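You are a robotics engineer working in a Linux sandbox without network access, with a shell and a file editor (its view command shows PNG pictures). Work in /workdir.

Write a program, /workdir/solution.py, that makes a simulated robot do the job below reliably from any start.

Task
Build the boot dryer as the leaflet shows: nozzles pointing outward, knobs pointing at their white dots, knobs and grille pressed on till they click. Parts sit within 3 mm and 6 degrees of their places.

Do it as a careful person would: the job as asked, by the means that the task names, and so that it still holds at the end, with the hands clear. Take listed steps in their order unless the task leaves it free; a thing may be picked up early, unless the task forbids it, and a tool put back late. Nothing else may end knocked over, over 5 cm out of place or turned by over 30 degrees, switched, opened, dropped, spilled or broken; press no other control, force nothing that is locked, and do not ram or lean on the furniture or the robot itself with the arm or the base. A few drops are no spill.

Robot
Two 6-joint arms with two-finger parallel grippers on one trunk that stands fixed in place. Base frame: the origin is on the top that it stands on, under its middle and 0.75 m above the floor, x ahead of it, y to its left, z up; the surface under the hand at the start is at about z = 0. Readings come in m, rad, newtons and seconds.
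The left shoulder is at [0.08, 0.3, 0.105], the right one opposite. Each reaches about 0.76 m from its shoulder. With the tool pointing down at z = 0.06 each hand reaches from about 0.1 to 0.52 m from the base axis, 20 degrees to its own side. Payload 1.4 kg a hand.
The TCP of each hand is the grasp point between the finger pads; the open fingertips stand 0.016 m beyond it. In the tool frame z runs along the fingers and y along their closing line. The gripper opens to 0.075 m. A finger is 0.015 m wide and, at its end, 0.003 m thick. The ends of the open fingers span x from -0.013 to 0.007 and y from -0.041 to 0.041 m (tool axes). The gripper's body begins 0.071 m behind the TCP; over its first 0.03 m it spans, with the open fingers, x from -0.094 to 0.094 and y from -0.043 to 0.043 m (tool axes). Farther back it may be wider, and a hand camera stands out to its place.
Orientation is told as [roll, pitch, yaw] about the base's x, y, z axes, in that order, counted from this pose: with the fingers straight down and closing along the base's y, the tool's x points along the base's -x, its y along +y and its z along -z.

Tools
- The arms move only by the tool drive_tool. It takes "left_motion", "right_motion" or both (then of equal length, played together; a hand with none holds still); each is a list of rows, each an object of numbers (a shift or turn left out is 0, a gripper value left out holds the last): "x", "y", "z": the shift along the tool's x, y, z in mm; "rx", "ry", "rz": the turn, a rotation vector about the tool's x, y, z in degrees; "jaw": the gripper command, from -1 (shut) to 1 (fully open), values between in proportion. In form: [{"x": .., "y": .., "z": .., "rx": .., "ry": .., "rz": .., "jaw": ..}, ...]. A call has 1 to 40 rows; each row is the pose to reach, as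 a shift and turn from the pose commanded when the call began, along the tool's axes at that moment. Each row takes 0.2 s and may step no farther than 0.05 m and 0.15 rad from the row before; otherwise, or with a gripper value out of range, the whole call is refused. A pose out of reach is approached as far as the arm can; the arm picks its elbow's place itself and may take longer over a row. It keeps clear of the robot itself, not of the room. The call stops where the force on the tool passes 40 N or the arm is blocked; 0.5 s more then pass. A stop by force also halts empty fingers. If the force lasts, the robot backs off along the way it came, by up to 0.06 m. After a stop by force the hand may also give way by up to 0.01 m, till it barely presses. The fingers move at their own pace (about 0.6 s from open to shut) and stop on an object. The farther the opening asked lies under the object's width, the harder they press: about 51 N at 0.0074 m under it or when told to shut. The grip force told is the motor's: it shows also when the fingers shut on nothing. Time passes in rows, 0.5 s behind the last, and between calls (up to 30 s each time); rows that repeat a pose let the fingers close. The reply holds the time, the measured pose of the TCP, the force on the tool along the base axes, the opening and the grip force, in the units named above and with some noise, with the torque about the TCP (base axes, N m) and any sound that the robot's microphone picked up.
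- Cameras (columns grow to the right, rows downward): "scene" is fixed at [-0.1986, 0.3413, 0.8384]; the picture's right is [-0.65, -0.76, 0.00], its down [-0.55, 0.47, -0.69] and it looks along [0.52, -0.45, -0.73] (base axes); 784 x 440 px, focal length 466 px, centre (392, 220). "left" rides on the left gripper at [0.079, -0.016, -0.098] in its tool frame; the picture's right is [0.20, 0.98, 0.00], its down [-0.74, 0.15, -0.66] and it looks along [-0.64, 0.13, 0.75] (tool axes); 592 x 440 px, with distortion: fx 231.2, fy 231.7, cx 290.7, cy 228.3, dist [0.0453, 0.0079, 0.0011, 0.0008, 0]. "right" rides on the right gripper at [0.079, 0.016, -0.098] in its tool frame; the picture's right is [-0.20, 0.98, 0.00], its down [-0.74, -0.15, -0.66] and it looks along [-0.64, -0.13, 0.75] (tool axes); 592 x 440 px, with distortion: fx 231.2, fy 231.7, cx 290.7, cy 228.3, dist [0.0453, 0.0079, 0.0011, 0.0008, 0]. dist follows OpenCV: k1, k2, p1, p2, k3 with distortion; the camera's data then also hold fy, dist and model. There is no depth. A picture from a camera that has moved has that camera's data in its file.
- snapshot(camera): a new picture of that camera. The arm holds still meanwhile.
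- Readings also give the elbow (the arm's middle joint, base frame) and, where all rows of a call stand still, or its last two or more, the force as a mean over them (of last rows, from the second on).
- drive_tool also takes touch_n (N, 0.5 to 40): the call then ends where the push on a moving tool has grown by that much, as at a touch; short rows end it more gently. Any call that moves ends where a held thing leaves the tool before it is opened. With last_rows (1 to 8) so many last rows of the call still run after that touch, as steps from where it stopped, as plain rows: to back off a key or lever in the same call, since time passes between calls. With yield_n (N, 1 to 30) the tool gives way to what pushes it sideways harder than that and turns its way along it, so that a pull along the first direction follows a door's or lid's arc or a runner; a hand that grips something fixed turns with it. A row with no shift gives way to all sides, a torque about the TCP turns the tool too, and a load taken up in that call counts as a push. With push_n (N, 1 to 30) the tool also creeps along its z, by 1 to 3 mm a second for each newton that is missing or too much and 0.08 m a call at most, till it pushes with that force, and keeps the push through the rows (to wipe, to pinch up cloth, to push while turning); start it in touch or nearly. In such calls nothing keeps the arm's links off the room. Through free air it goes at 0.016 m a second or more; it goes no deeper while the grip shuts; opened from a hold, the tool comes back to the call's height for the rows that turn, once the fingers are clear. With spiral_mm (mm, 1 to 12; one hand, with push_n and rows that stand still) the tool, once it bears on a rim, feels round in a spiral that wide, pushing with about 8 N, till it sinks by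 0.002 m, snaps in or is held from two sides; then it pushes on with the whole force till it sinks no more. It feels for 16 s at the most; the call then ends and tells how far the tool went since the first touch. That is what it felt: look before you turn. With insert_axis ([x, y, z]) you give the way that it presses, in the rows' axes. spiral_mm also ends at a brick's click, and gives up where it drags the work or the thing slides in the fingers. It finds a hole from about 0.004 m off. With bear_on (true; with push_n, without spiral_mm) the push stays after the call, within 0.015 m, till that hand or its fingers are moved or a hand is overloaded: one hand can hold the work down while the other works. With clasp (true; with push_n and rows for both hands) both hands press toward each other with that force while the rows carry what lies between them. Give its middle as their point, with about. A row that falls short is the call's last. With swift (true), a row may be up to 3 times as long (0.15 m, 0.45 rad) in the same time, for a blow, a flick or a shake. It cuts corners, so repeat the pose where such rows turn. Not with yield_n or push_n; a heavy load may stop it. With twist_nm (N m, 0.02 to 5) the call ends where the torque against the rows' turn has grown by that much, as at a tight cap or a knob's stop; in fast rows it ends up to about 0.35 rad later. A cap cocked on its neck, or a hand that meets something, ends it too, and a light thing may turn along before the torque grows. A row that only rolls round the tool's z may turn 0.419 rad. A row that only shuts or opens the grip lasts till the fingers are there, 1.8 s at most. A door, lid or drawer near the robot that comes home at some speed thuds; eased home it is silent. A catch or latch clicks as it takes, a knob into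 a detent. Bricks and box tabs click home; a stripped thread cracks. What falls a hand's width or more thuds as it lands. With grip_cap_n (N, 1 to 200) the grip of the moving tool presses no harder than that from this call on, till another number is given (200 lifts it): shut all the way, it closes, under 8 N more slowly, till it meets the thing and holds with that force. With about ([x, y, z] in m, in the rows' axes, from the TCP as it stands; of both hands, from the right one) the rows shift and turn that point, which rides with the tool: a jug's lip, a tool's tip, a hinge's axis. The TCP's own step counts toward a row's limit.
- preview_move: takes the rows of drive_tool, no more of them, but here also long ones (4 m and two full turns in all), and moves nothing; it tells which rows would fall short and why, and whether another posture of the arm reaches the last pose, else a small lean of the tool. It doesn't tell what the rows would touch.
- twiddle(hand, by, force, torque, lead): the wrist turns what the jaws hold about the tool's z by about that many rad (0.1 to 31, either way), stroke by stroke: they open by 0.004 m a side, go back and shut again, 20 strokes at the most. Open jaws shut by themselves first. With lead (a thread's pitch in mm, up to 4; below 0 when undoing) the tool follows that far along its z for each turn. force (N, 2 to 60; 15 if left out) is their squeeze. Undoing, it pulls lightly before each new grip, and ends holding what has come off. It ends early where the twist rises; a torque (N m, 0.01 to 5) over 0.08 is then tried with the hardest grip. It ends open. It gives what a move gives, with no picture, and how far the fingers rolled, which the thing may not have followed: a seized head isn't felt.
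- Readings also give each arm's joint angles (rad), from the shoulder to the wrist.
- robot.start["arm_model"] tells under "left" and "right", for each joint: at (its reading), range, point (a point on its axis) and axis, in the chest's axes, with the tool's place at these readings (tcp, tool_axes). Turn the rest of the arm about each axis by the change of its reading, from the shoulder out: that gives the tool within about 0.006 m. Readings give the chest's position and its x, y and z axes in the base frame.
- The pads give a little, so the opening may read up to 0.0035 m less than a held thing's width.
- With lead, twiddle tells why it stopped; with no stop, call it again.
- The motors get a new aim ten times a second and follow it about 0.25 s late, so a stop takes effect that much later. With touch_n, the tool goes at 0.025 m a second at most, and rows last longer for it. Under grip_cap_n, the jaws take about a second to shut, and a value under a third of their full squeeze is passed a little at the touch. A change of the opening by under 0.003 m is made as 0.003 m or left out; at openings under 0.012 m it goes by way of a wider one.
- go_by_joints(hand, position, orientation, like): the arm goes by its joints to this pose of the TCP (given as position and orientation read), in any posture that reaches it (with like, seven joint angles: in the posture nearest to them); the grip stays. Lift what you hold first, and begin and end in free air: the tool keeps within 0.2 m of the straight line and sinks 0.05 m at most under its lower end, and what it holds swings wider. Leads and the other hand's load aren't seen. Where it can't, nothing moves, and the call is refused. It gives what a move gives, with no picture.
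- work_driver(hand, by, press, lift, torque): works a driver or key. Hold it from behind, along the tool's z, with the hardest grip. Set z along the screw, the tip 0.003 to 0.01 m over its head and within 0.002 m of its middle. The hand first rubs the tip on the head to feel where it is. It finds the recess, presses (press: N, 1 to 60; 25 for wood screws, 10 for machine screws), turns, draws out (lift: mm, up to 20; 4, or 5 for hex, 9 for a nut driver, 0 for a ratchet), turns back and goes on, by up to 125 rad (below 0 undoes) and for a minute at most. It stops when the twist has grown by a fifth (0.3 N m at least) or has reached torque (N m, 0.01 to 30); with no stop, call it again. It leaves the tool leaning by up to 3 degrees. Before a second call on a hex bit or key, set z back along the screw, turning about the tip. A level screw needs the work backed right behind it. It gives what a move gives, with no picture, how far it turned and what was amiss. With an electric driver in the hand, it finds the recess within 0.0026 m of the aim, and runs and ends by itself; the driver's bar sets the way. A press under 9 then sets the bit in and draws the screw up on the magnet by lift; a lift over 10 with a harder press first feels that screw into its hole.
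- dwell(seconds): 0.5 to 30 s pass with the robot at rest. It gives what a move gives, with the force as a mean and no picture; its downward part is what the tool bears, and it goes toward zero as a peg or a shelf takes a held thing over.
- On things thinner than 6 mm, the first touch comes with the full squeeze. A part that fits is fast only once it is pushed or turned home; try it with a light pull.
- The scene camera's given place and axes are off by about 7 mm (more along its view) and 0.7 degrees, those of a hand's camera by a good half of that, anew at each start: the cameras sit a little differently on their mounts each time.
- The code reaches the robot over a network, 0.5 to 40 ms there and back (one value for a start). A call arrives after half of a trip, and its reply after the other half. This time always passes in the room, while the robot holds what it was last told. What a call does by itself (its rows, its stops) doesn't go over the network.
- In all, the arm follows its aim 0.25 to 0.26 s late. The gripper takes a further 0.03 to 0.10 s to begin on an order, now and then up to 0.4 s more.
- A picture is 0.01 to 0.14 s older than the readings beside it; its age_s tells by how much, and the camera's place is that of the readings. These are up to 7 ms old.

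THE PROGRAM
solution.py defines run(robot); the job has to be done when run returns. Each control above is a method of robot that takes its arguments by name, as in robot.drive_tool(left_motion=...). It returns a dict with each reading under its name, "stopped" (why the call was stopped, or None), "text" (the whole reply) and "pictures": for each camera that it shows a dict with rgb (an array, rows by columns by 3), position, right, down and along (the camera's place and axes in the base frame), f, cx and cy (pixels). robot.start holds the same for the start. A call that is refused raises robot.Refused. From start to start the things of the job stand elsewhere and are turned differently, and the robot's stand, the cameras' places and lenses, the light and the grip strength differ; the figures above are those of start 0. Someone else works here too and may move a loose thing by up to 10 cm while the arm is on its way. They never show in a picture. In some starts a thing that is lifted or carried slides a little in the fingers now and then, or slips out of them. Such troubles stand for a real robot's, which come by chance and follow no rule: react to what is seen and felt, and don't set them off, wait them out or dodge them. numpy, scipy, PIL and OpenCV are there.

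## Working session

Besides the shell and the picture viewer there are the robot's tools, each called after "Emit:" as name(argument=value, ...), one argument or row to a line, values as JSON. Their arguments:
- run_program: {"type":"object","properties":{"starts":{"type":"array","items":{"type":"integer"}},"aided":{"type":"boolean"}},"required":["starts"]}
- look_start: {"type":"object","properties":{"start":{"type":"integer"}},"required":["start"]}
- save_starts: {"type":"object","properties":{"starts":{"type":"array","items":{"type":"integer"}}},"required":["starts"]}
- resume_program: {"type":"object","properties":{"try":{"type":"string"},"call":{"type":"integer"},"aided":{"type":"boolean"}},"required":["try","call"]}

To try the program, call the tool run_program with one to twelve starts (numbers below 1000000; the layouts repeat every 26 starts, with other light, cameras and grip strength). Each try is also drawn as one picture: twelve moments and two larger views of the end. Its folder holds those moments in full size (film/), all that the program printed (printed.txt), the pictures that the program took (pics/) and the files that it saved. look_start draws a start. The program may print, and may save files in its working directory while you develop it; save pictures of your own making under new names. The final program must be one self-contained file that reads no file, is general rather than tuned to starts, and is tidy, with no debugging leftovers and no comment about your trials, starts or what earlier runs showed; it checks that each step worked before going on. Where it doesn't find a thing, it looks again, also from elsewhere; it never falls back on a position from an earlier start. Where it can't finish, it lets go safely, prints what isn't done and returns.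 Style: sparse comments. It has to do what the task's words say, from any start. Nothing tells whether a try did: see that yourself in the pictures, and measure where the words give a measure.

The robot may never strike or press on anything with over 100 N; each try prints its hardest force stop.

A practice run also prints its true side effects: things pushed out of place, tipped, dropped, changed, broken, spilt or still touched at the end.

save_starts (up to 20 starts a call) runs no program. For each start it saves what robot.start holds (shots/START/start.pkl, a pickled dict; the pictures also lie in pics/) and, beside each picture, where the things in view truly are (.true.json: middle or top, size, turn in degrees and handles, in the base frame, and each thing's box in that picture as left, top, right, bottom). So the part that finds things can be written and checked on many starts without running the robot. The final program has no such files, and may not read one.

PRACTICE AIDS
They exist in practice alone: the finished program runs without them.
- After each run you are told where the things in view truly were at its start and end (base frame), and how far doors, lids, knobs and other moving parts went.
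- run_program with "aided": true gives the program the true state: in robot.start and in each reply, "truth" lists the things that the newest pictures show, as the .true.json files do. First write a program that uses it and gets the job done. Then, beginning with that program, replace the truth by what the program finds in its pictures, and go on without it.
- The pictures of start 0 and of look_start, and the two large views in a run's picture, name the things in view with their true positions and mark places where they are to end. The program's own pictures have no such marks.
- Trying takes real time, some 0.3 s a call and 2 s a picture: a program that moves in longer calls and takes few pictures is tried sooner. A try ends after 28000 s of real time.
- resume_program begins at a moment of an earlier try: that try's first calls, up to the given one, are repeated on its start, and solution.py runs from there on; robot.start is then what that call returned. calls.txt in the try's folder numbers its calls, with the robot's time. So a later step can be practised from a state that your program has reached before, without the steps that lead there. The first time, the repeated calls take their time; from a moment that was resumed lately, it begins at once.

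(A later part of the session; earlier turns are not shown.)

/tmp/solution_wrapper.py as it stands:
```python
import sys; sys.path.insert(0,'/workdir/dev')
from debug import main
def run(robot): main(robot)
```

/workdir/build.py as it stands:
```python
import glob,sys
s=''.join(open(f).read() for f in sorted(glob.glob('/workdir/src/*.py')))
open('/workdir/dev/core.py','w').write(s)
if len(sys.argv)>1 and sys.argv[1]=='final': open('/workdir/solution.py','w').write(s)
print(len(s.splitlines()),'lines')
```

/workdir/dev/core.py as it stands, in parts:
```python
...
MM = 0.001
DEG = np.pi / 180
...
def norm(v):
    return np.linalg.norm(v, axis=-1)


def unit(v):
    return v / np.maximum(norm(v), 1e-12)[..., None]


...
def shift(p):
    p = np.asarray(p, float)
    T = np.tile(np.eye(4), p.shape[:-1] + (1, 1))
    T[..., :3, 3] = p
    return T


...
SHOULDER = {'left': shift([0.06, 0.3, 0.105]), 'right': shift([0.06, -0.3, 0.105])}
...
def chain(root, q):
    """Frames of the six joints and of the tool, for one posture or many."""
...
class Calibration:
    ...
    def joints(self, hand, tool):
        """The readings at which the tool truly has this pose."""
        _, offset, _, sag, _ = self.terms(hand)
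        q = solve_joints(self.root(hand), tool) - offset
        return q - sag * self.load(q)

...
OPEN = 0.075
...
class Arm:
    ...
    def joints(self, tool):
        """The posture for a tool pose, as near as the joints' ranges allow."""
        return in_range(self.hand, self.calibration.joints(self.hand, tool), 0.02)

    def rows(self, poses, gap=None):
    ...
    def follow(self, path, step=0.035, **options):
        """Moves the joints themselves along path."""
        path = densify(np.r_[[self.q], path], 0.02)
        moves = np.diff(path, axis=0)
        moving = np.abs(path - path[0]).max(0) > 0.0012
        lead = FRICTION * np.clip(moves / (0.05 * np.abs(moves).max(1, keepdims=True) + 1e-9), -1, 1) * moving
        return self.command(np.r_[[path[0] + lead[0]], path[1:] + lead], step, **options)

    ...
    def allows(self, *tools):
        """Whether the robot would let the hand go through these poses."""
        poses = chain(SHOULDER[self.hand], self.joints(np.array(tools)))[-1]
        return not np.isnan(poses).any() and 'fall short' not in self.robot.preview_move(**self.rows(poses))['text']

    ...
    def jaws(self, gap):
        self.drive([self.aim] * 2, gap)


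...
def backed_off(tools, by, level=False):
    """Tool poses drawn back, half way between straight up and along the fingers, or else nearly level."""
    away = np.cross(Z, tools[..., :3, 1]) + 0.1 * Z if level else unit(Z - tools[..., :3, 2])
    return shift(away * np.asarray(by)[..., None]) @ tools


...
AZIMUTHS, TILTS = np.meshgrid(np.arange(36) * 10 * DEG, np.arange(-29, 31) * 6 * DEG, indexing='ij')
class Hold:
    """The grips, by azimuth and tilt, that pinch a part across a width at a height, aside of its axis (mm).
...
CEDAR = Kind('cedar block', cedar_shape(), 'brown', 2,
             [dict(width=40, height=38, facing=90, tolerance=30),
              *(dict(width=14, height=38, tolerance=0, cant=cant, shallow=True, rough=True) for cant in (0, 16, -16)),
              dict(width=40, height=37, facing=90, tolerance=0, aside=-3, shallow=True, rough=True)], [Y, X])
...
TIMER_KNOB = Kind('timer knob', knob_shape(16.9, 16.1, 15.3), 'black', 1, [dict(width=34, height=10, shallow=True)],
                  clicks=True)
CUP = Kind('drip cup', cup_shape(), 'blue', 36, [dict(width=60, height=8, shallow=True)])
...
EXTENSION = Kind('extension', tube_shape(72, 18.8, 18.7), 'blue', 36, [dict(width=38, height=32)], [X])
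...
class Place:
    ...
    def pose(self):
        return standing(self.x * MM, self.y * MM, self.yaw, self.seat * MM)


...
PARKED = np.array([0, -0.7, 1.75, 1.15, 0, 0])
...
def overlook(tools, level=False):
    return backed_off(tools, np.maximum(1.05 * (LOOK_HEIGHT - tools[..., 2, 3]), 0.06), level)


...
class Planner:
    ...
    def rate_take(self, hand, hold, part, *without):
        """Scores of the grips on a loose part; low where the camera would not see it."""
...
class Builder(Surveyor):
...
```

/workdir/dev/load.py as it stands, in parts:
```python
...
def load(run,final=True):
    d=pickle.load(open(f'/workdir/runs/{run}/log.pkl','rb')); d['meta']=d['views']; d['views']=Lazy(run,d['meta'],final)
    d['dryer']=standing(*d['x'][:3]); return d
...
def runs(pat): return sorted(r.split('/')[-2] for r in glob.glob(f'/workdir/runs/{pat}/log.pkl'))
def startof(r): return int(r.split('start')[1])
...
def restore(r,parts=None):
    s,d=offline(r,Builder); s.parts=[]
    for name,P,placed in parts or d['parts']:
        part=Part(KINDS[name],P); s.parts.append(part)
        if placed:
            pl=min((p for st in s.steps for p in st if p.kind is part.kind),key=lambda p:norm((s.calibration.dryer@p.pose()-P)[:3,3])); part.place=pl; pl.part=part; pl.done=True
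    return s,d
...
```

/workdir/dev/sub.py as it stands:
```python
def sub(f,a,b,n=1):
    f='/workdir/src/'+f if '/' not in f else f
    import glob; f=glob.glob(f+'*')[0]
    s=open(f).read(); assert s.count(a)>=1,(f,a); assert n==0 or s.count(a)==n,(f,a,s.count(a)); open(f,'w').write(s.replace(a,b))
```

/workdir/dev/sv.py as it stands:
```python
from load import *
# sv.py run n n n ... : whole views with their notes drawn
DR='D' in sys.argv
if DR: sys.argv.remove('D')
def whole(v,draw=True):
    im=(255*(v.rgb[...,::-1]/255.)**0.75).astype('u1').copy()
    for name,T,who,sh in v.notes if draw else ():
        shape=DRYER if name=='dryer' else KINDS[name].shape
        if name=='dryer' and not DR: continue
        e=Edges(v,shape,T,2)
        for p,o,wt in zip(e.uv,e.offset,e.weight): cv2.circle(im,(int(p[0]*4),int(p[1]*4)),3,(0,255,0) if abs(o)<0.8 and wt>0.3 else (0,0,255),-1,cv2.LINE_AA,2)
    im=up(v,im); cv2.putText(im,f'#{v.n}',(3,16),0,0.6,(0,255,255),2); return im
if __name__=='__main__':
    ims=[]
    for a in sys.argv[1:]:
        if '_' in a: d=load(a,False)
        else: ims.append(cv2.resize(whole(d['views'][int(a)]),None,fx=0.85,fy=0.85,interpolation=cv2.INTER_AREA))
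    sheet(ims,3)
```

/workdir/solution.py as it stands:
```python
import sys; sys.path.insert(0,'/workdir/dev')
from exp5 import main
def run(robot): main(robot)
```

```bash
cd /workdir/dev; cp /tmp/solution_wrapper.py ../solution.py; python3 - <<'EOF'
from load import *
import collections
O=pickle.load(open('/workdir/runs/033_start154/oracle.pkl','rb'))
print(np.mean([o['dt'] for o in O],0)*1000)
for hand in ('left','right'):
  for mode in range(4):
    S=[o for o in O if o['hand']==hand and o['mode']==mode][:40]
    print(hand,mode,'one ',''.join('.' if 'fall short' not in o['one'] else 'x' if 'no clear posture' in o['one'] else 'o' for o in S))
    print(hand,mode,'many',''.join('.' if 'fall short' not in o['many'] else 'x' if 'no clear posture' in o['many'] else 'o' for o in S))
import re
for o in sorted([o for o in O if o['mode']==3],key=lambda o:(o['hand'],o['k'])):
    if o['model']>0.002 or 'fall short' not in o['one']:
        print(o['hand'][0],round(AZIMUTHS[o['k']]/DEG),round(TILTS[o['k']]/DEG),'model',round(o['model']*1000),'|',re.sub(r'hand would fall short|the arm would|about the base axes|; short by','',o['one'])[:70],'|',re.sub(r'hand would fall short|the arm would|about the base axes|; short by','',o['many'])[:60])
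EOF
```

```text
[161.2 219. ]
left 0 one  xxxxxxxxxxxx
left 0 many xxxxxxxxxxxx
left 1 one  xxxxxxxxxxxx
left 1 many xxxxxxxxxxxx
left 2 one  xxxxxxxxxxxx
left 2 many xxxxxxxxxxxx
left 3 one  xxxxxxxxxxxx
left 3 many xxxxxxxxxxxx
right 0 one  xxxxxxxxxxxxxxxxxxxxxxxxxxxxxxxxxxx.xxxx
right 0 many xxxxxxxxxxxxxxxxxxxxxxxxxxxxoxxxxxxoxxxx
right 1 one  xxxxxxxxxxxxxxxxxxxxxxxxxxxxxxxxxxx.xxxx
right 1 many xxxxxxxxxxxxxxxxxxxxxxxxxxxxoxxxxxxoxxxx
right 2 one  xxxxxxxxxxxxxxxxxxxxxxxxoxxx.xxxxxx.xxxx
right 2 many xxxxxxxxxxxxxxxxxxxxxxxxoxxx.xxxxxxoxxxx
right 3 one  xxxxxxxxxxxxxxxxxxxxxxxxxxxxoxxxxxx.xxxx
right 3 many xxxxxxxxxxxxxxxxxxxxxxxxxxxx.xxxxxxoxxxx
l 150 36 model 2 | left : row 1 (row 1:  meet the robot's body 0.032 m and 0.105 rad; no  | left : row 16, 17, 18, 19, 20 (row 16:  meet the robot's bod
l 170 42 model 3 | left : row 1 (row 1:  meet the robot's body 0.035 m and 0.087 rad; no  | left : row 16, 17, 18, 19, 20 (row 16:  meet the robot's bod
r 210 -36 model 6 | right : row 1 (row 1:  meet the robot's body 0.054 m and 0.314 rad; no | right : row 15, 16, 17, 18, 19, 20 (row 15:  meet the robot'
r 210 -30 model 3 | right : row 1 (row 1:  meet the robot's body 0.059 m and 0.314 rad; no | right : row 15, 16, 17, 18, 19, 20 (row 15:  meet the robot'
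r 220 -36 model 12 | right : row 1 (row 1:  meet the robot's body 0.027 m and 0.157 rad; an | every row is in reach
r 220 -30 model 10 | right : row 1 (row 1:  meet the robot's body 0.047 m and 0.244 rad; no | right : row 15, 16, 17, 18, 19, 20 (row 15:  meet the robot'
r 220 -18 model 2 | right : row 1 (row 1:  meet the robot's body 0.063 m and 0.279 rad; no | right : row 15, 16, 17, 18, 19, 20 (row 15:  meet the robot'
r 250 0 model 5 | right : row 1 (row 1:  meet the robot's body 0.055 m and 0.175 rad; no | right : row 14, 15, 16, 17, 18, 19, 20 (row 14:  meet the ro
r 260 6 model 4 | right : row 1 (row 1:  meet the robot's body 0.051 m and 0.14 rad; no  | right : row 14, 15, 16, 17, 18, 19, 20 (row 14:  meet the ro
r 270 -6 model 10 | every row is in reach | every row is in reach
r 270 0 model 8 | every row is in reach | right : row 14, 15, 16, 17, 18, 19, 20 (row 14:  meet the ro
r 270 6 model 8 | right : row 1 (row 1:  meet the robot's body 0.036 m and 0.105 rad; no | right : row 14, 15, 16, 17, 18, 19, 20 (row 14:  meet the ro
```

```bash
cd /workdir/dev; ls layouts | tr '\n' ' '; cat t14.py | cut -c1-220 | head -40; cat > t81.py <<'EOF'
from load import *
import os
for L in sorted(int(f[:-4]) for f in os.listdir('layouts')):
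    r,parts=pickle.load(open(f'layouts/{L}.pkl','rb')); s,d=restore(r,parts); allp=s.parts
    for p in allp:
        R=min(norm(p.pose[:2,3]-S[:2,3]) for S in SHOULDER.values())
        if R>0.15 and norm(p.pose[:2,3])>0.13: continue
        s.parts=[p]; n=[]
        for s.keep_off in (0.024,0.017,0.010,0.0,-0.01):
            n.append([sum(int((s.rate_take(h,hold,p)>0.002).sum()) for hold in p.kind.holds) for h in s.arms])
        if sum(n[0])<15: print(L,r,p.kind.name,(p.pose[:2,3]*1000).round(),'R',round(R*1000),n)
EOF
python3 t81.py
```

```text
0.pkl 1.pkl 10.pkl 11.pkl 12.pkl 13.pkl 15.pkl 17.pkl 18.pkl 2.pkl 3.pkl 5.pkl 8.pkl 9.pkl from load import *
import time
def routes(s,m):
    arm=s.arms[m.hand]; tool=m.part.pose@m.grip; held=inv(m.grip); out=''
    end=(s.calibration.dryer@m.target if m.place else m.target)@m.grip
    legs=[('a',s.space(m.hand,OPEN),PARKED,arm.joints(overlook(tool,s.leaves_level(m,tool))))]
    if not m.part.place: legs.append(('b',s.space(m.hand,m.hold.width,m.part,held),arm.joints(raised(tool,0.04)),arm.joints(raised(end,(m.place.entry-m.place.seat+16)*MM if m.place else 0.04))))
    for name,sp,a,b in legs:
        t=time.time()
        try: r=sp.route(a,b)
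        except Failed: out+=f'<{name} FAIL>'; continue
        L=norm(np.diff(s.calibration.tool(m.hand,densify(np.r_[[a],r],0.05))[:,:3,3],axis=0)).sum()
        if time.time()-t>6 or L>1.3: out+=f'<{name} {time.time()-t:.0f}s {L:.1f}m>'
    return out
def simulate(s,name):
    out=name+':'; t=time.time()
    for step in s.steps:
        for _ in range(12):
            places=[p for p in step if not p.done]
            if not places: break
            m=s.choose(places)
            if not m:
                out+=' NONE:'+places[0].kind.name+str([(p.pose[:2,3]*1000).round() for p in s.parts if p.kind is places[0].kind and not p.place]); p=places[0].part or [p for p in s.parts if p.kind is places[0].kind and n
            else: out+=f" {m.part.kind.name[:2]}{m.hand[0].upper()}{'@' if m.part.place else '' if m.place else '>'}{round(np.sign(-m.grip[2,0])*(180-lean(m.grip)/DEG))}{'~'*m.hold.rough}{'!'*round((KEEP_OFF-s.keep_off)/
            if m.hold is not None: out+=routes(s,m)
            if m.place:
                m.part.place=m.place; m.place.part=m.part; m.part.pose=s.calibration.dryer@m.target
                off=wrap(heading(m.target)-m.place.yaw,2*np.pi/m.place.kind.turns)/DEG; m.place.done=abs(off)<1
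                if not m.place.done: out+=f'[{off:.0f}]'
            else: m.part.pose=m.target
    print(out,f'{time.time()-t:.0f}s',flush=True)
if __name__=='__main__':
  for r in runs(sys.argv[1])[int(sys.argv[2])::2]:
    s,d=offline(r,Builder); D,tr=truth(startof(r)); G=d['dryer']@inv(D)
    try: s.parts=[Part(KINDS[k],P) for k,P in pickle.load(open(f'/tmp/parts_{r}.pkl','rb'))]
    except IOError:
        s.detect()
        for k,P in tr:
            if min([norm((G@P)[:2,3]-p.pose[:2,3]) for p in s.parts if p.kind is k]+[1])>0.012 and k in s.missing(): s.parts.append(Part(k,G@P))
        pickle.dump([(p.kind.name,p.pose) for p in s.parts],open(f'/tmp/parts_{r}.pkl','wb'))
0 027_start78 cedar block [ 129. -258.] R 81 [[0, 0], [0, 0], [0, 19], [2, 52], [6, 82]]
1 019_start1 air tube [ 114. -401.] R 114 [[0, 5], [0, 17], [0, 68], [0, 207], [0, 256]]
2 027_start80 drip cup [ 149. -296.] R 89 [[0, 0], [0, 0], [0, 4], [0, 42], [0, 78]]
2 027_start80 filter [159. 328.] R 102 [[11, 0], [27, 0], [59, 0], [119, 0], [196, 0]]
3 019_start3 drip cup [92.  5.] R 297 [[11, 0], [25, 3], [63, 17], [92, 41], [111, 88]]
10 020_start62 filter [167. 310.] R 107 [[3, 0], [22, 0], [54, 0], [92, 0], [174, 0]]
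11 027_start89 extension [143. 340.] R 92 [[0, 0], [3, 0], [33, 0], [97, 0], [173, 0]]
11 027_start89 cedar block [  -9. -357.] R 90 [[0, 3], [0, 6], [0, 6], [0, 14], [0, 21]]
15 020_start67 extension [146. 315.] R 88 [[0, 0], [4, 0], [23, 0], [77, 0], [154, 0]]
```

```bash
cd /workdir/dev; python3 - <<'EOF'
from load import *
have={}
for pat in ('026_*','027_*','028_*','032_*'):
    for r in runs(pat):
        try: d=pickle.load(open(f'/workdir/runs/{r}/log.pkl','rb'))
        except Exception: continue
        if len(d.get('initial',[]))==19: have[startof(r)%26]=(r,d['initial'])
print(sorted(have))
for L,x in have.items(): pickle.dump(x,open(f'layouts/{L}.pkl','wb'))
EOF
ls layouts | wc -l; python3 t81.py
```

```text
[0, 2, 4, 6, 8, 10, 11, 14, 15, 16, 19, 20, 21, 22, 23, 24, 25]
25
0 032_start130 cedar block [ 127. -258.] R 79 [[0, 0], [0, 0], [0, 11], [2, 49], [6, 81]]
1 019_start1 air tube [ 114. -401.] R 114 [[0, 5], [0, 17], [0, 68], [0, 207], [0, 256]]
2 032_start132 drip cup [ 150. -295.] R 90 [[0, 0], [0, 0], [0, 6], [0, 41], [0, 77]]
2 032_start132 filter [158. 328.] R 102 [[12, 0], [27, 0], [64, 0], [123, 0], [204, 0]]
3 019_start3 drip cup [92.  5.] R 297 [[11, 0], [25, 3], [63, 17], [92, 41], [111, 88]]
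10 032_start140 filter [167. 311.] R 108 [[3, 0], [23, 0], [54, 0], [92, 0], [176, 0]]
11 032_start141 extension [146. 342.] R 96 [[0, 0], [7, 0], [42, 0], [109, 0], [187, 0]]
11 032_start141 cedar block [  -9. -356.] R 89 [[0, 4], [0, 5], [0, 7], [0, 11], [0, 24]]
15 032_start145 extension [146. 313.] R 87 [[0, 0], [1, 0], [19, 0], [70, 0], [147, 0]]
20 032_start150 drip cup [ 161. -277.] R 104 [[0, 13], [0, 29], [0, 41], [0, 66], [0, 150]]
24 032_start154 timer knob [ 127. -234.] R 94 [[0, 0], [0, 0], [0, 1], [2, 9], [12, 43]]
25 028_start129 cedar block [ 159. -259.] R 107 [[0, 2], [0, 14], [1, 29], [6, 90], [10, 156]]
```

```bash
cd /workdir/dev; cat > exp5.py <<'EOF'
import sys; sys.path.insert(0,'/workdir/dev')
from load import *
import time,copy
CASES=[(24,TIMER_KNOB,'right'),(2,CUP,'right'),(0,CEDAR,'right'),(11,CEDAR,'right'),(15,EXTENSION,'left')]
def main(robot):
    s=Builder(robot); out=[]
    for arm in s.arms.values(): arm.follow([arm.q-[0,0.25,0,0,0,0]])
    s.room={}
    for arm in s.arms.values(): arm.follow([PARKED])
    for L,kind,hand in CASES:
        r,parts=pickle.load(open(f'/workdir/dev/layouts/{L}.pkl','rb')); s0,d=restore(r,parts)
        s.calibration.x[:]=s0.calibration.x; s.parts=s0.parts; s.room=s0.room; s.bounds=s0.bounds; arm=s.arms[hand]
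        axis=SHOULDER[hand][:3,3]*[1,1,0]
        part=min((p for p in s.parts if p.kind is kind),key=lambda p:norm(p.pose[:3,3]-axis)); P=part.pose
        for hi,h0 in enumerate(kind.holds):
          var=[(h0.opening,0)]+([(h0.width+0.011,0)] if h0.liking>0.15 else [])
          if kind in (TIMER_KNOB,EXTENSION): b=(OPEN-h0.width)/2-0.005; var+=[(OPEN,b),(OPEN,-b)]
          for opening,beside in var:
            hold=copy.copy(h0); hold.opening=opening; hold.grips=h0.grips@shift(beside*Y); arm.jaws(opening); res=[]
            for by in (0,0.005):
                part.pose=shift(by*unit(axis-P[:3,3]*[1,1,0]))@P
                s.keep_off=0; sc=s.rate_take(hand,hold,part); K=sorted(zip(*np.nonzero(sc>0.002)),key=lambda k:-sc[k])[:45]; ok=[]
                for k in K:
                    tool=part.pose@hold.grips[k]
                    path=np.r_[np.linspace(arm.q,arm.joints(overlook(tool)),14)[1:],arm.joints(backed_off(tool,np.array([0.08,0.05,0.03,0.01,-0.005])))]
                    if np.isnan(path).any(): continue
                    many=robot.preview_move(**arm.rows(chain(SHOULDER[hand],path)[-1]))['text']
                    if 'fall short' not in many: ok.append((round(AZIMUTHS[k]/DEG),round(TILTS[k]/DEG),round(sc[k]*1000)))
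                res.append(f'{len(ok)}/{int((sc>0.002).sum())} {ok[:2]}..{ok[-1:]}')
            with open('oracle.txt','a') as f: print(L,kind.name,hi,round(opening*1000),round(beside*1000),res,file=f)
        part.pose=P
EOF
cat > ../solution.py <<'EOF'
import sys; sys.path.insert(0,'/workdir/dev')
from exp5 import main
def run(robot): main(robot)
EOF
```

```text
(no output)
```

Emit:
run_program(
  starts=[154],
)

```text
start 154: the program ran to its end; ended at 81 s after 584 calls; force stops 0; side effects: none; picture: runs/034_start154/film.png
truly, at the start (base frame, m): boot dryer base middle [0.298, -0.086, 0.042], turned -87.0 degrees; dryer air filter middle [0.18, 0.332, 0.014], turned -67.0 degrees; cedar scent block middle [0.388, -0.287, 0.023], turned 15.0 degrees; drip cup middle [0.198, 0.233, 0.007], turned -12.0 degrees; shoe nozzle middle [0.345, 0.188, 0.04], turned 3.0 degrees; drip cup middle [0.057, -0.436, 0.007], turned -118.0 degrees; long air tube middle [0.31, -0.471, 0.048], turned -79.0 degrees; shoe nozzle middle [0.353, -0.371, 0.04], turned -90.0 degrees; drip cup middle [0.316, 0.353, 0.007], turned 109.0 degrees; long air tube middle [0.445, 0.289, 0.048], turned -137.0 degrees; short extension tube middle [0.469, 0.136, 0.036], turned -106.0 degrees; boot nozzle middle [0.168, 0.115, 0.048], turned 88.0 degrees; drip cup middle [0.434, -0.386, 0.007], turned 121.0 degrees; long air tube middle [0.472, -0.125, 0.048], turned -165.0 degrees; boot nozzle middle [0.416, -0.538, 0.048], turned -67.0 degrees; dryer intake grille middle [0.319, 0.117, 0.011], turned 87.0 degrees
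truly, at the end (base frame, m): boot dryer base middle [0.298, -0.086, 0.042], turned -87.0 degrees; dryer air filter middle [0.18, 0.332, 0.014], turned -67.0 degrees; cedar scent block middle [0.388, -0.287, 0.023], turned 15.0 degrees; drip cup middle [0.198, 0.233, 0.007], turned -12.0 degrees; long air tube middle [0.244, 0.13, 0.048], turned 101.0 degrees; shoe nozzle middle [0.345, 0.188, 0.04], turned 3.0 degrees; drip cup middle [0.057, -0.436, 0.007], turned -118.0 degrees; long air tube middle [0.31, -0.471, 0.048], turned -79.0 degrees; shoe nozzle middle [0.353, -0.371, 0.04], turned -90.0 degrees; drip cup middle [0.316, 0.353, 0.007], turned 109.0 degrees; long air tube middle [0.445, 0.289, 0.048], turned -137.0 degrees; short extension tube middle [0.469, 0.136, 0.036], turned -106.0 degrees; boot nozzle middle [0.168, 0.115, 0.048], turned 88.0 degrees; drip cup middle [0.434, -0.386, 0.007], turned 121.0 degrees; long air tube middle [0.472, -0.125, 0.048], turned -165.0 degrees; short extension tube middle [0.58, -0.491, 0.036], turned -157.0 degrees
```

```bash
cd /workdir; cp /tmp/solution_wrapper.py solution.py; cat runs/034_start154/oracle.txt
```

```text
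24 timer knob 0 60 0 ['1/9 [(220, -36, 3)]..[(220, -36, 3)]', '1/8 [(270, -6, 4)]..[(270, -6, 4)]']
24 timer knob 0 45 0 ['2/23 [(220, -36, 9), (220, -30, 9)]..[(220, -30, 9)]', '4/19 [(220, -36, 14), (230, -30, 4)]..[(270, -6, 4)]']
24 timer knob 0 75 15 ['3/8 [(280, 0, 9), (280, -6, 8)]..[(270, -6, 4)]', '3/7 [(280, -6, 10), (280, 0, 7)]..[(270, -6, 7)]']
24 timer knob 0 75 -15 ['0/1 []..[]', '0/1 []..[]']
2 drip cup 0 75 0 ['6/18 [(310, -24, 8), (310, -18, 7)]..[(330, -30, 3)]', '3/13 [(320, -30, 6), (310, -24, 4)]..[(310, -30, 3)]']
2 drip cup 0 71 0 ['6/19 [(310, -24, 9), (310, -18, 7)]..[(330, -30, 3)]', '3/12 [(320, -30, 6), (310, -24, 5)]..[(310, -30, 4)]']
0 cedar block 0 66 0 ['4/23 [(270, -18, 13), (280, -18, 10)]..[(280, -24, 7)]', '2/15 [(270, -24, 8), (280, -24, 6)]..[(280, -24, 6)]']
0 cedar block 0 51 0 ['6/26 [(270, -12, 15), (270, -18, 14)]..[(260, -24, 7)]', '2/18 [(270, -24, 8), (280, -24, 6)]..[(280, -24, 6)]']
0 cedar block 1 40 0 ['0/3 []..[]', '0/0 []..[]']
0 cedar block 1 25 0 ['0/3 []..[]', '0/3 []..[]']
0 cedar block 2 31 0 ['1/17 [(0, -18, 11)]..[(0, -18, 11)]', '0/10 []..[]']
0 cedar block 3 31 0 ['0/0 []..[]', '0/0 []..[]']
0 cedar block 4 66 0 ['3/6 [(270, -12, 17), (270, -18, 17)]..[(270, -24, 9)]', '2/5 [(270, -18, 12), (270, -24, 9)]..[(270, -24, 9)]']
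0 cedar block 4 51 0 ['4/6 [(270, -6, 18), (270, -12, 18)]..[(270, -24, 9)]', '2/5 [(270, -18, 14), (270, -24, 9)]..[(270, -24, 9)]']
11 cedar block 0 66 0 ['0/0 []..[]', '0/0 []..[]']
11 cedar block 0 51 0 ['0/0 []..[]', '0/0 []..[]']
11 cedar block 1 40 0 ['0/6 []..[]', '0/5 []..[]']
11 cedar block 1 25 0 ['0/6 []..[]', '0/5 []..[]']
11 cedar block 2 31 0 ['0/0 []..[]', '0/0 []..[]']
11 cedar block 3 31 0 ['4/5 [(180, -18, 26), (180, -12, 26)]..[(180, -24, 17)]', '0/5 []..[]']
11 cedar block 4 66 0 ['0/0 []..[]', '0/0 []..[]']
11 cedar block 4 51 0 ['0/0 []..[]', '0/0 []..[]']
15 extension 0 64 0 ['10/37 [(60, -30, 11), (60, -24, 11)]..[(60, -48, 2)]', '6/21 [(60, -24, 8), (60, -30, 7)]..[(70, -36, 2)]']
15 extension 0 49 0 ['13/47 [(60, -24, 17), (60, -18, 17)]..[(80, -42, 2)]', '13/38 [(60, -24, 12), (60, -30, 11)]..[(70, -42, 2)]']
15 extension 0 75 13 ['0/24 []..[]', '0/17 []..[]']
15 extension 0 75 -13 ['10/32 [(80, -36, 12), (40, 0, 12)]..[(80, -42, 2)]', '7/28 [(70, -30, 9), (70, -36, 8)]..[(70, -42, 2)]']
```

```bash
cd /workdir/dev; sed -n 20,48p ../runs/032_start141/debug.txt | cut -c1-170; python3 sv.py 032_start141 28 29 30 31 32 33
```

```text
159s detect: missing [] doubtful 766 views [0, 1, 2, 3, 4, 5, 6, 7, 8, 9, 10, 11, 12, 13, 14, 15, 16, 17, 18, 19, 20, 21, 22, 23, 24, 25, 26, 27, 28, 29] [('drip cup', [-
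159s CARRY cedar block right relay from [  -9. -356.] to [  86. -507.] yaw -13 tilt -16 w 14 score 3 keep 17 wall 183
    measure 31 approach cedar block [-0.6 -1.8 -0.5 -0.1 -0.  -0.7] 0.6 70
!! 172:F ould come too near the robot@g
172s CARRY cedar block right relay from [  -8. -357.] to [  42. -466.] yaw 33 tilt -24 w 14 score 3 keep 17 wall 197
    measure 33 approach cedar block [ 1.1  1.   0.  -0.1 -0.   0.4] 0.68 70
    measure 34 approach cedar block [-1.2  0.3 -0.7 -0.1 -0.   0.5] 0.57 70
      settle True [0.4 1.2 0.3] [ 0.2 -0.2 -0. ]
      settle True [-0.4 -0.3  0. ] [-0.3  0.4  0. ]
    grasp gap -0.8 force 55.9
    held 35 True [-0.7  1.7 -0.1  0.6 -0.2  0.6] 0.62 33
    held 36 True [-0.  -0.2 -0.3  0.  -0.1 -0.1] 0.71 34
      settle True [ 1.  -0.6 -2.2] [-0.1  0.1  0.2]
      press 4 [-5.  -1.6 -4.2] z 25.3 F [-0.6, 0.0, 2.5] False
    measure 37 put_down cedar block [-14.9   4.3   0.4   0.    0.   -0.2] 0.65 70
200s CARRY cedar block right place from [  27. -471.] to [97.  0.] yaw 90 tilt 12 w 40 score 85 keep 17 wall 228
    measure 39 approach cedar block [-1.7 -0.7  0.4 -0.  -0.  -0.5] 0.66 55
    measure 40 approach cedar block [-0.2  0.5  0.9 -0.   0.   0. ] 0.59 55
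      settle True [-0.2 -0.1  0.3] [-0.3  0.4  0.2]
      settle True [-0.3 -0.5 -0.4] [-0.4  0.4  0. ]
    grasp gap -1.1 force 56.1
    held 41 True [ 0.1  0.3 -0.6 -0.6 -0.   0. ] 0.76 49
    held 42 True [-0.1 -0.1  0.4 -1.   0.1 -0.3] 0.85 49
    sight 42 right True [ 0.  -0.5 -1.   0.1 -0.   0.1] 0.63 223
      settle True [-1.2 -0.4 -1. ] [-0.1 -0.2 -0.1]
    enter True miss [ -0.6  -0.3 -14.7]
      press 5 [ 0.3 -0.  -0.2] z 29.0 F [2.4, 1.4, 8.3] False
    home True miss [-0.4  0.4 -0.5]
    sight 43 right True [ 0.1  0.1 -0.3  0.  -0.1  0.1] 0.65 216
```

View /workdir/v/a.png

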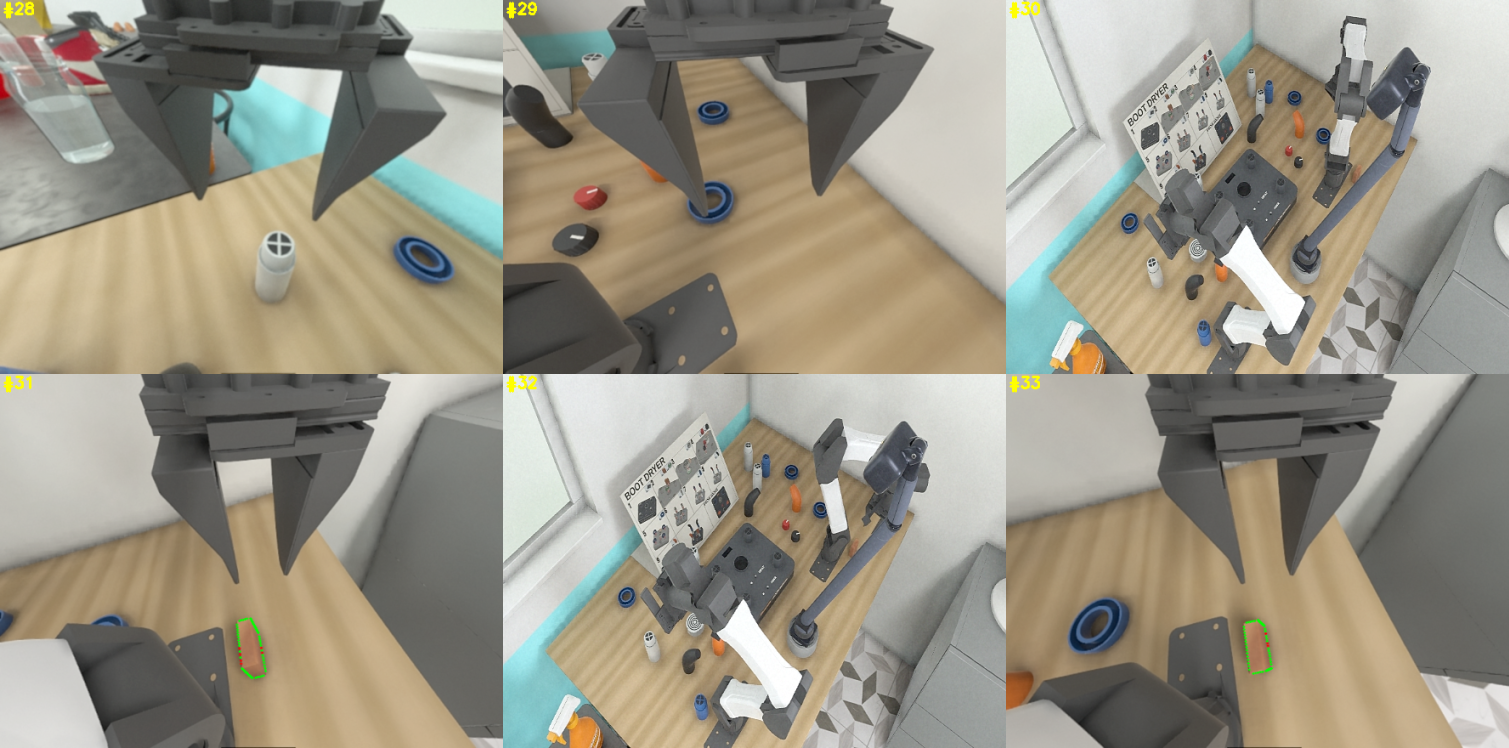

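```bash
cd /workdir/dev; python3 - <<'EOF'
from sub import sub
sub('60','''    """The grips, by azimuth and tilt, that pinch a part across a width at a height, aside of its axis (mm).
''','''    """The grips, by azimuth and tilt, that pinch a part across a width at a height, at an offset from its axis (mm).
''')
sub('60',"tolerance=90, aside=0, cant=0","tolerance=90, at=(0, 0), cant=0")
sub('60',"np.array([0, aside, height]) * MM","np.array([*at, height]) * MM")
sub('60',"tolerance=0, aside=-3, shallow","tolerance=0, at=(0, -3), shallow")
EOF
cd ..; python3 build.py; cd dev; cat > exp5.py <<'EOF'
import sys; sys.path.insert(0,'/workdir/dev')
from load import *
import time,copy,re
def main(robot):
    s=Builder(robot); out=[]
    for arm in s.arms.values(): arm.follow([arm.q-[0,0.25,0,0,0,0]])
    for arm in s.arms.values(): arm.follow([PARKED])
    for L,kind,hand in [(11,CEDAR,'right'),(0,CEDAR,'right')]:
        r,parts=pickle.load(open(f'/workdir/dev/layouts/{L}.pkl','rb')); s0,d=restore(r,parts)
        s.calibration.x[:]=s0.calibration.x; s.parts=s0.parts; s.room=s0.room; s.bounds=s0.bounds; arm=s.arms[hand]
        axis=SHOULDER[hand][:3,3]*[1,1,0]
        part=min((p for p in s.parts if p.kind is kind),key=lambda p:norm(p.pose[:3,3]-axis)); P=part.pose
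        for x,cant in itertools.product((0,12,-12),(0,8,-8,16,-16)):
            hold=Hold(CEDAR.shape,width=14,height=38,tolerance=0,cant=cant,shallow=True,rough=True,at=(x,0)); hold.opening=0.031; arm.jaws(hold.opening); res=[]; why=''
            for by in (0,0.005,0.009):
                part.pose=shift(by*unit(axis-P[:3,3]*[1,1,0]))@P
                s.keep_off=0; sc=s.rate_take(hand,hold,part); K=sorted(zip(*np.nonzero(sc>0.002)),key=lambda k:-sc[k])[:12]; ok=[]
                for k in K:
                    tool=part.pose@hold.grips[k]
                    path=np.r_[np.linspace(arm.q,arm.joints(overlook(tool)),14)[1:],arm.joints(backed_off(tool,np.array([0.08,0.05,0.03,0.01,-0.005])))]
                    if np.isnan(path).any(): continue
                    many=robot.preview_move(**arm.rows(chain(SHOULDER[hand],path)[-1]))['text']
                    if 'fall short' not in many: ok.append((round(AZIMUTHS[k]/DEG),round(TILTS[k]/DEG),round(sc[k]*1000)))
                    elif k==K[0]: why=many[28:110]
                res.append(f'{len(ok)}/{int((sc>0.002).sum())} {ok[:1]}')
            if len(K) or res[0][:3]!='0/0':
                with open('oracle.txt','a') as f: print(L,x,cant,res,why,file=f)
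        part.pose=P
EOF
cat > ../solution.py <<'EOF'
import sys; sys.path.insert(0,'/workdir/dev')
from exp5 import main
def run(robot): main(robot)
EOF
```

```text
2383 lines
```

Emit:
run_program(
  starts=[141],
)

```text
start 141: the program ran to its end; ended at 57 s after 326 calls; force stops 0; side effects: none; picture: runs/035_start141/film.png
truly, at the start (base frame, m): boot dryer base middle [0.258, -0.041, 0.042], turned -94.0 degrees; dryer air filter middle [0.416, 0.186, 0.014], turned -160.0 degrees; cedar scent block middle [-0.006, -0.358, 0.023], turned 88.0 degrees; drip cup middle [0.566, 0.258, 0.007], turned -123.0 degrees; long air tube middle [0.429, 0.046, 0.048], turned 75.0 degrees; shoe nozzle middle [0.215, 0.175, 0.04], turned -58.0 degrees; drip cup middle [0.176, -0.427, 0.007], turned -170.0 degrees; long air tube middle [0.53, -0.413, 0.048], turned -138.0 degrees; shoe nozzle middle [0.272, -0.384, 0.04], turned -12.0 degrees; drip cup middle [-0.009, 0.132, 0.007], turned 113.0 degrees; long air tube middle [0.367, 0.321, 0.048], turned -33.0 degrees; short extension tube middle [0.146, 0.34, 0.036], turned -59.0 degrees; boot nozzle middle [0.243, 0.273, 0.048], turned -157.0 degrees; drip cup middle [0.362, -0.501, 0.007], turned -42.0 degrees; long air tube middle [0.441, -0.357, 0.048], turned 62.0 degrees; short extension tube middle [0.452, -0.434, 0.036], turned -8.0 degrees
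truly, at the end (base frame, m): boot dryer base middle [0.258, -0.041, 0.042], turned -94.0 degrees; dryer air filter middle [0.416, 0.186, 0.014], turned -160.0 degrees; cedar scent block middle [-0.006, -0.358, 0.023], turned 88.0 degrees; drip cup middle [0.566, 0.258, 0.007], turned -123.0 degrees; long air tube middle [0.429, 0.046, 0.048], turned 75.0 degrees; shoe nozzle middle [0.215, 0.175, 0.04], turned -58.0 degrees; drip cup middle [0.176, -0.427, 0.007], turned -170.0 degrees; long air tube middle [0.53, -0.413, 0.048], turned -138.0 degrees; shoe nozzle middle [0.272, -0.384, 0.04], turned -12.0 degrees; long air tube middle [0.367, 0.321, 0.048], turned -33.0 degrees; short extension tube middle [0.146, 0.34, 0.036], turned -59.0 degrees; boot nozzle middle [0.243, 0.273, 0.048], turned -157.0 degrees; drip cup middle [0.362, -0.501, 0.007], turned -42.0 degrees; long air tube middle [0.441, -0.357, 0.048], turned 62.0 degrees; short extension tube middle [0.452, -0.434, 0.036], turned -8.0 degrees; boot nozzle middle [0.398, -0.261, 0.048], turned -132.0 degrees
```

```bash
cd /workdir; cp /tmp/solution_wrapper.py solution.py; cat runs/035_start141/oracle.txt
```

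```text
11 0 0 ['0/6 []', '0/5 []', '0/4 []']  row 15, 16, 17, 18 (row 15: the arm would meet the robot's body; short by 0.017 m
11 0 8 ['0/1 []', '0/0 []', '0/0 []']  row 15, 16, 17, 18 (row 15: the arm would meet the robot's body; short by 0.022 m
11 0 -8 ['3/6 [(180, -12, 25)]', '0/6 []', '0/6 []']  row 15, 16, 17, 18 (row 15: the arm would meet the robot's body; short by 0.005 m
11 0 -16 ['4/5 [(180, -18, 26)]', '1/5 [(180, -12, 22)]', '0/5 []']  row 16, 17, 18 (row 16: the arm would meet the robot's body; short by 0.017 m and
11 12 0 ['0/5 []', '0/3 []', '0/2 []']  row 15, 16, 17, 18 (row 15: the arm would meet the robot's body; short by 0.022 m
11 12 -8 ['1/6 [(180, -24, 18)]', '0/6 []', '0/6 []']  row 15, 16, 17, 18 (row 15: the arm would meet the robot's body; short by 0.015 m
11 12 -16 ['3/6 [(180, -18, 19)]', '0/5 []', '0/5 []']  row 18 (row 18: the arm would meet the robot's body; short by 0.017 m and 0.0 rad
11 -12 0 ['0/6 []', '0/5 []', '0/5 []']  row 16, 17, 18 (row 16: the arm would meet the robot's body; short by 0.004 m and
11 -12 8 ['0/2 []', '0/0 []', '0/0 []']  row 16, 17, 18 (row 16: the arm would meet the robot's body; short by 0.014 m and
11 -12 -8 ['4/6 [(180, -6, 26)]', '0/7 []', '0/7 []']  row 17, 18 (row 17: the arm would meet the robot's body; short by 0.009 m and 0.0
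11 -12 -16 ['6/6 [(180, -18, 26)]', '1/6 [(180, 0, 21)]', '0/6 []']  row 17, 18 (row 17: the arm would meet the robot's body; short by 0.005 m and 0.0
0 0 0 ['0/3 []', '0/2 []', '0/0 []']  row 15, 16, 17, 18 (row 15: the arm would meet the robot's body; short by 0.021 m
0 0 8 ['0/8 []', '0/6 []', '0/1 []']  row 15, 16, 17, 18 (row 15: the arm would meet the robot's body; short by 0.02 m 
0 0 16 ['1/17 [(0, -18, 11)]', '0/10 []', '0/7 []']  row 15, 16, 17, 18 (row 15: the arm would meet the robot's body; short by 0.011 m
0 12 0 ['0/5 []', '0/4 []', '0/2 []']  row 15, 16, 17, 18 (row 15: the arm would meet the robot's body; short by 0.023 m
0 12 8 ['0/11 []', '0/9 []', '0/6 []']  row 15, 16, 17, 18 (row 15: the arm would meet the robot's body; short by 0.013 m
0 12 16 ['2/16 [(0, -6, 20)]', '0/12 []', '0/11 []']  row 15, 16, 17, 18 (row 15: the arm would meet the robot's body; short by 0.007 m
0 -12 0 ['0/1 []', '0/0 []', '0/0 []']  row 15, 16, 17, 18 (row 15: the arm would meet the robot's body; short by 0.014 m
0 -12 8 ['0/7 []', '0/0 []', '0/0 []']  row 15, 16, 17, 18 (row 15: the arm would meet the robot's body; short by 0.012 m
0 -12 16 ['0/19 []', '0/0 []', '0/0 []']  row 17, 18 (row 17: the arm would meet the robot's body; short by 0.015 m and 0.0
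```

```bash
cd /workdir/dev; sed -i 's/itertools.product((0,12,-12),(0,8,-8,16,-16))/itertools.product((0,-10,10),(24,-24,32,-32))/; s/for by in (0,0.005,0.009)/for by in (0,0.005,0.009,0.013)/' exp5.py; cat > ../solution.py <<'EOF'
import sys; sys.path.insert(0,'/workdir/dev')
from exp5 import main
def run(robot): main(robot)
EOF
```

```text
(no output)
```

Emit:
run_program(
  starts=[141],
)

```text
start 141: the program ran to its end; ended at 55 s after 385 calls; force stops 0; side effects: none; picture: runs/036_start141/film.png
truly, at the start (base frame, m): boot dryer base middle [0.258, -0.041, 0.042], turned -94.0 degrees; dryer air filter middle [0.416, 0.186, 0.014], turned -160.0 degrees; cedar scent block middle [-0.006, -0.358, 0.023], turned 88.0 degrees; drip cup middle [0.566, 0.258, 0.007], turned -123.0 degrees; long air tube middle [0.429, 0.046, 0.048], turned 75.0 degrees; shoe nozzle middle [0.215, 0.175, 0.04], turned -58.0 degrees; drip cup middle [0.176, -0.427, 0.007], turned -170.0 degrees; long air tube middle [0.53, -0.413, 0.048], turned -138.0 degrees; shoe nozzle middle [0.272, -0.384, 0.04], turned -12.0 degrees; drip cup middle [-0.009, 0.132, 0.007], turned 113.0 degrees; long air tube middle [0.367, 0.321, 0.048], turned -33.0 degrees; short extension tube middle [0.146, 0.34, 0.036], turned -59.0 degrees; boot nozzle middle [0.243, 0.273, 0.048], turned -157.0 degrees; drip cup middle [0.362, -0.501, 0.007], turned -42.0 degrees; long air tube middle [0.441, -0.357, 0.048], turned 62.0 degrees; short extension tube middle [0.452, -0.434, 0.036], turned -8.0 degrees
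truly, at the end (base frame, m): boot dryer base middle [0.258, -0.041, 0.042], turned -94.0 degrees; dryer air filter middle [0.416, 0.186, 0.014], turned -160.0 degrees; cedar scent block middle [-0.006, -0.358, 0.023], turned 88.0 degrees; drip cup middle [0.566, 0.258, 0.007], turned -123.0 degrees; long air tube middle [0.429, 0.046, 0.048], turned 75.0 degrees; shoe nozzle middle [0.215, 0.175, 0.04], turned -58.0 degrees; drip cup middle [0.176, -0.427, 0.007], turned -170.0 degrees; long air tube middle [0.53, -0.413, 0.048], turned -138.0 degrees; shoe nozzle middle [0.272, -0.384, 0.04], turned -12.0 degrees; long air tube middle [0.367, 0.321, 0.048], turned -33.0 degrees; short extension tube middle [0.146, 0.34, 0.036], turned -59.0 degrees; boot nozzle middle [0.243, 0.273, 0.048], turned -157.0 degrees; drip cup middle [0.362, -0.501, 0.007], turned -42.0 degrees; long air tube middle [0.441, -0.357, 0.048], turned 62.0 degrees; short extension tube middle [0.452, -0.434, 0.036], turned -8.0 degrees; boot nozzle middle [0.398, -0.261, 0.048], turned -132.0 degrees
```

```bash
cd /workdir; cp /tmp/solution_wrapper.py solution.py; cat runs/036_start141/oracle.txt | cut -c1-150
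```

```text
11 0 -24 ['4/7 [(180, -18, 26)]', '2/5 [(180, -12, 22)]', '0/5 []', '0/5 []']  row 17, 18 (row 17: the arm would meet the robot's body; short by 0.004
11 0 -32 ['3/6 [(180, -18, 19)]', '2/7 [(180, -18, 19)]', '0/6 []', '0/4 []']  row 18 (row 18: the arm would meet the robot's body; short by 0.018 m a
11 -10 -24 ['5/6 [(180, -18, 26)]', '1/5 [(180, 0, 4)]', '0/5 []', '0/5 []']  row 17, 18 (row 17: the arm would meet the robot's body; short by 0.005 
11 -10 -32 ['4/7 [(180, -18, 19)]', '0/6 []', '0/5 []', '0/4 []']  row 18 (row 18: the arm would meet the robot's body; short by 0.017 m and 0.0 rad
11 10 -24 ['5/8 [(180, -24, 21)]', '2/6 [(180, -12, 16)]', '0/5 []', '0/5 []']  row 16, 18 (row 16: the arm would meet the robot's body; short by 0.00
11 10 -32 ['4/8 [(180, -18, 19)]', '4/7 [(180, -24, 17)]', '2/5 [(180, -18, 13)]', '0/4 []']  row 18 (row 18: the arm would meet the robot's body; sho
0 0 24 ['5/21 [(0, -6, 13)]', '0/17 []', '0/14 []', '0/0 []']  row 16, 17, 18 (row 16: the arm would meet the robot's body; short by 0.014 m and
0 0 32 ['9/19 [(0, 12, 14)]', '4/18 [(0, 0, 9)]', '0/16 []', '0/2 []']  row 17, 18 (row 17: the arm would meet the robot's body; short by 0.016 m and 
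0 -10 24 ['1/21 [(0, -18, 7)]', '0/11 []', '0/0 []', '0/0 []']  row 17, 18 (row 17: the arm would meet the robot's body; short by 0.013 m and 0.0
0 -10 32 ['4/19 [(0, 0, 8)]', '1/17 [(0, -12, 3)]', '0/3 []', '0/0 []']  row 17, 18 (row 17: the arm would meet the robot's body; short by 0.01 m and 
0 10 24 ['6/20 [(0, 6, 20)]', '0/18 []', '0/16 []', '0/11 []']  row 16, 17, 18 (row 16: the arm would meet the robot's body; short by 0.014 m and
0 10 32 ['9/19 [(0, 0, 20)]', '0/18 []', '0/16 []', '0/14 []']  row 17, 18 (row 17: the arm would meet the robot's body; short by 0.016 m and 0.0
```

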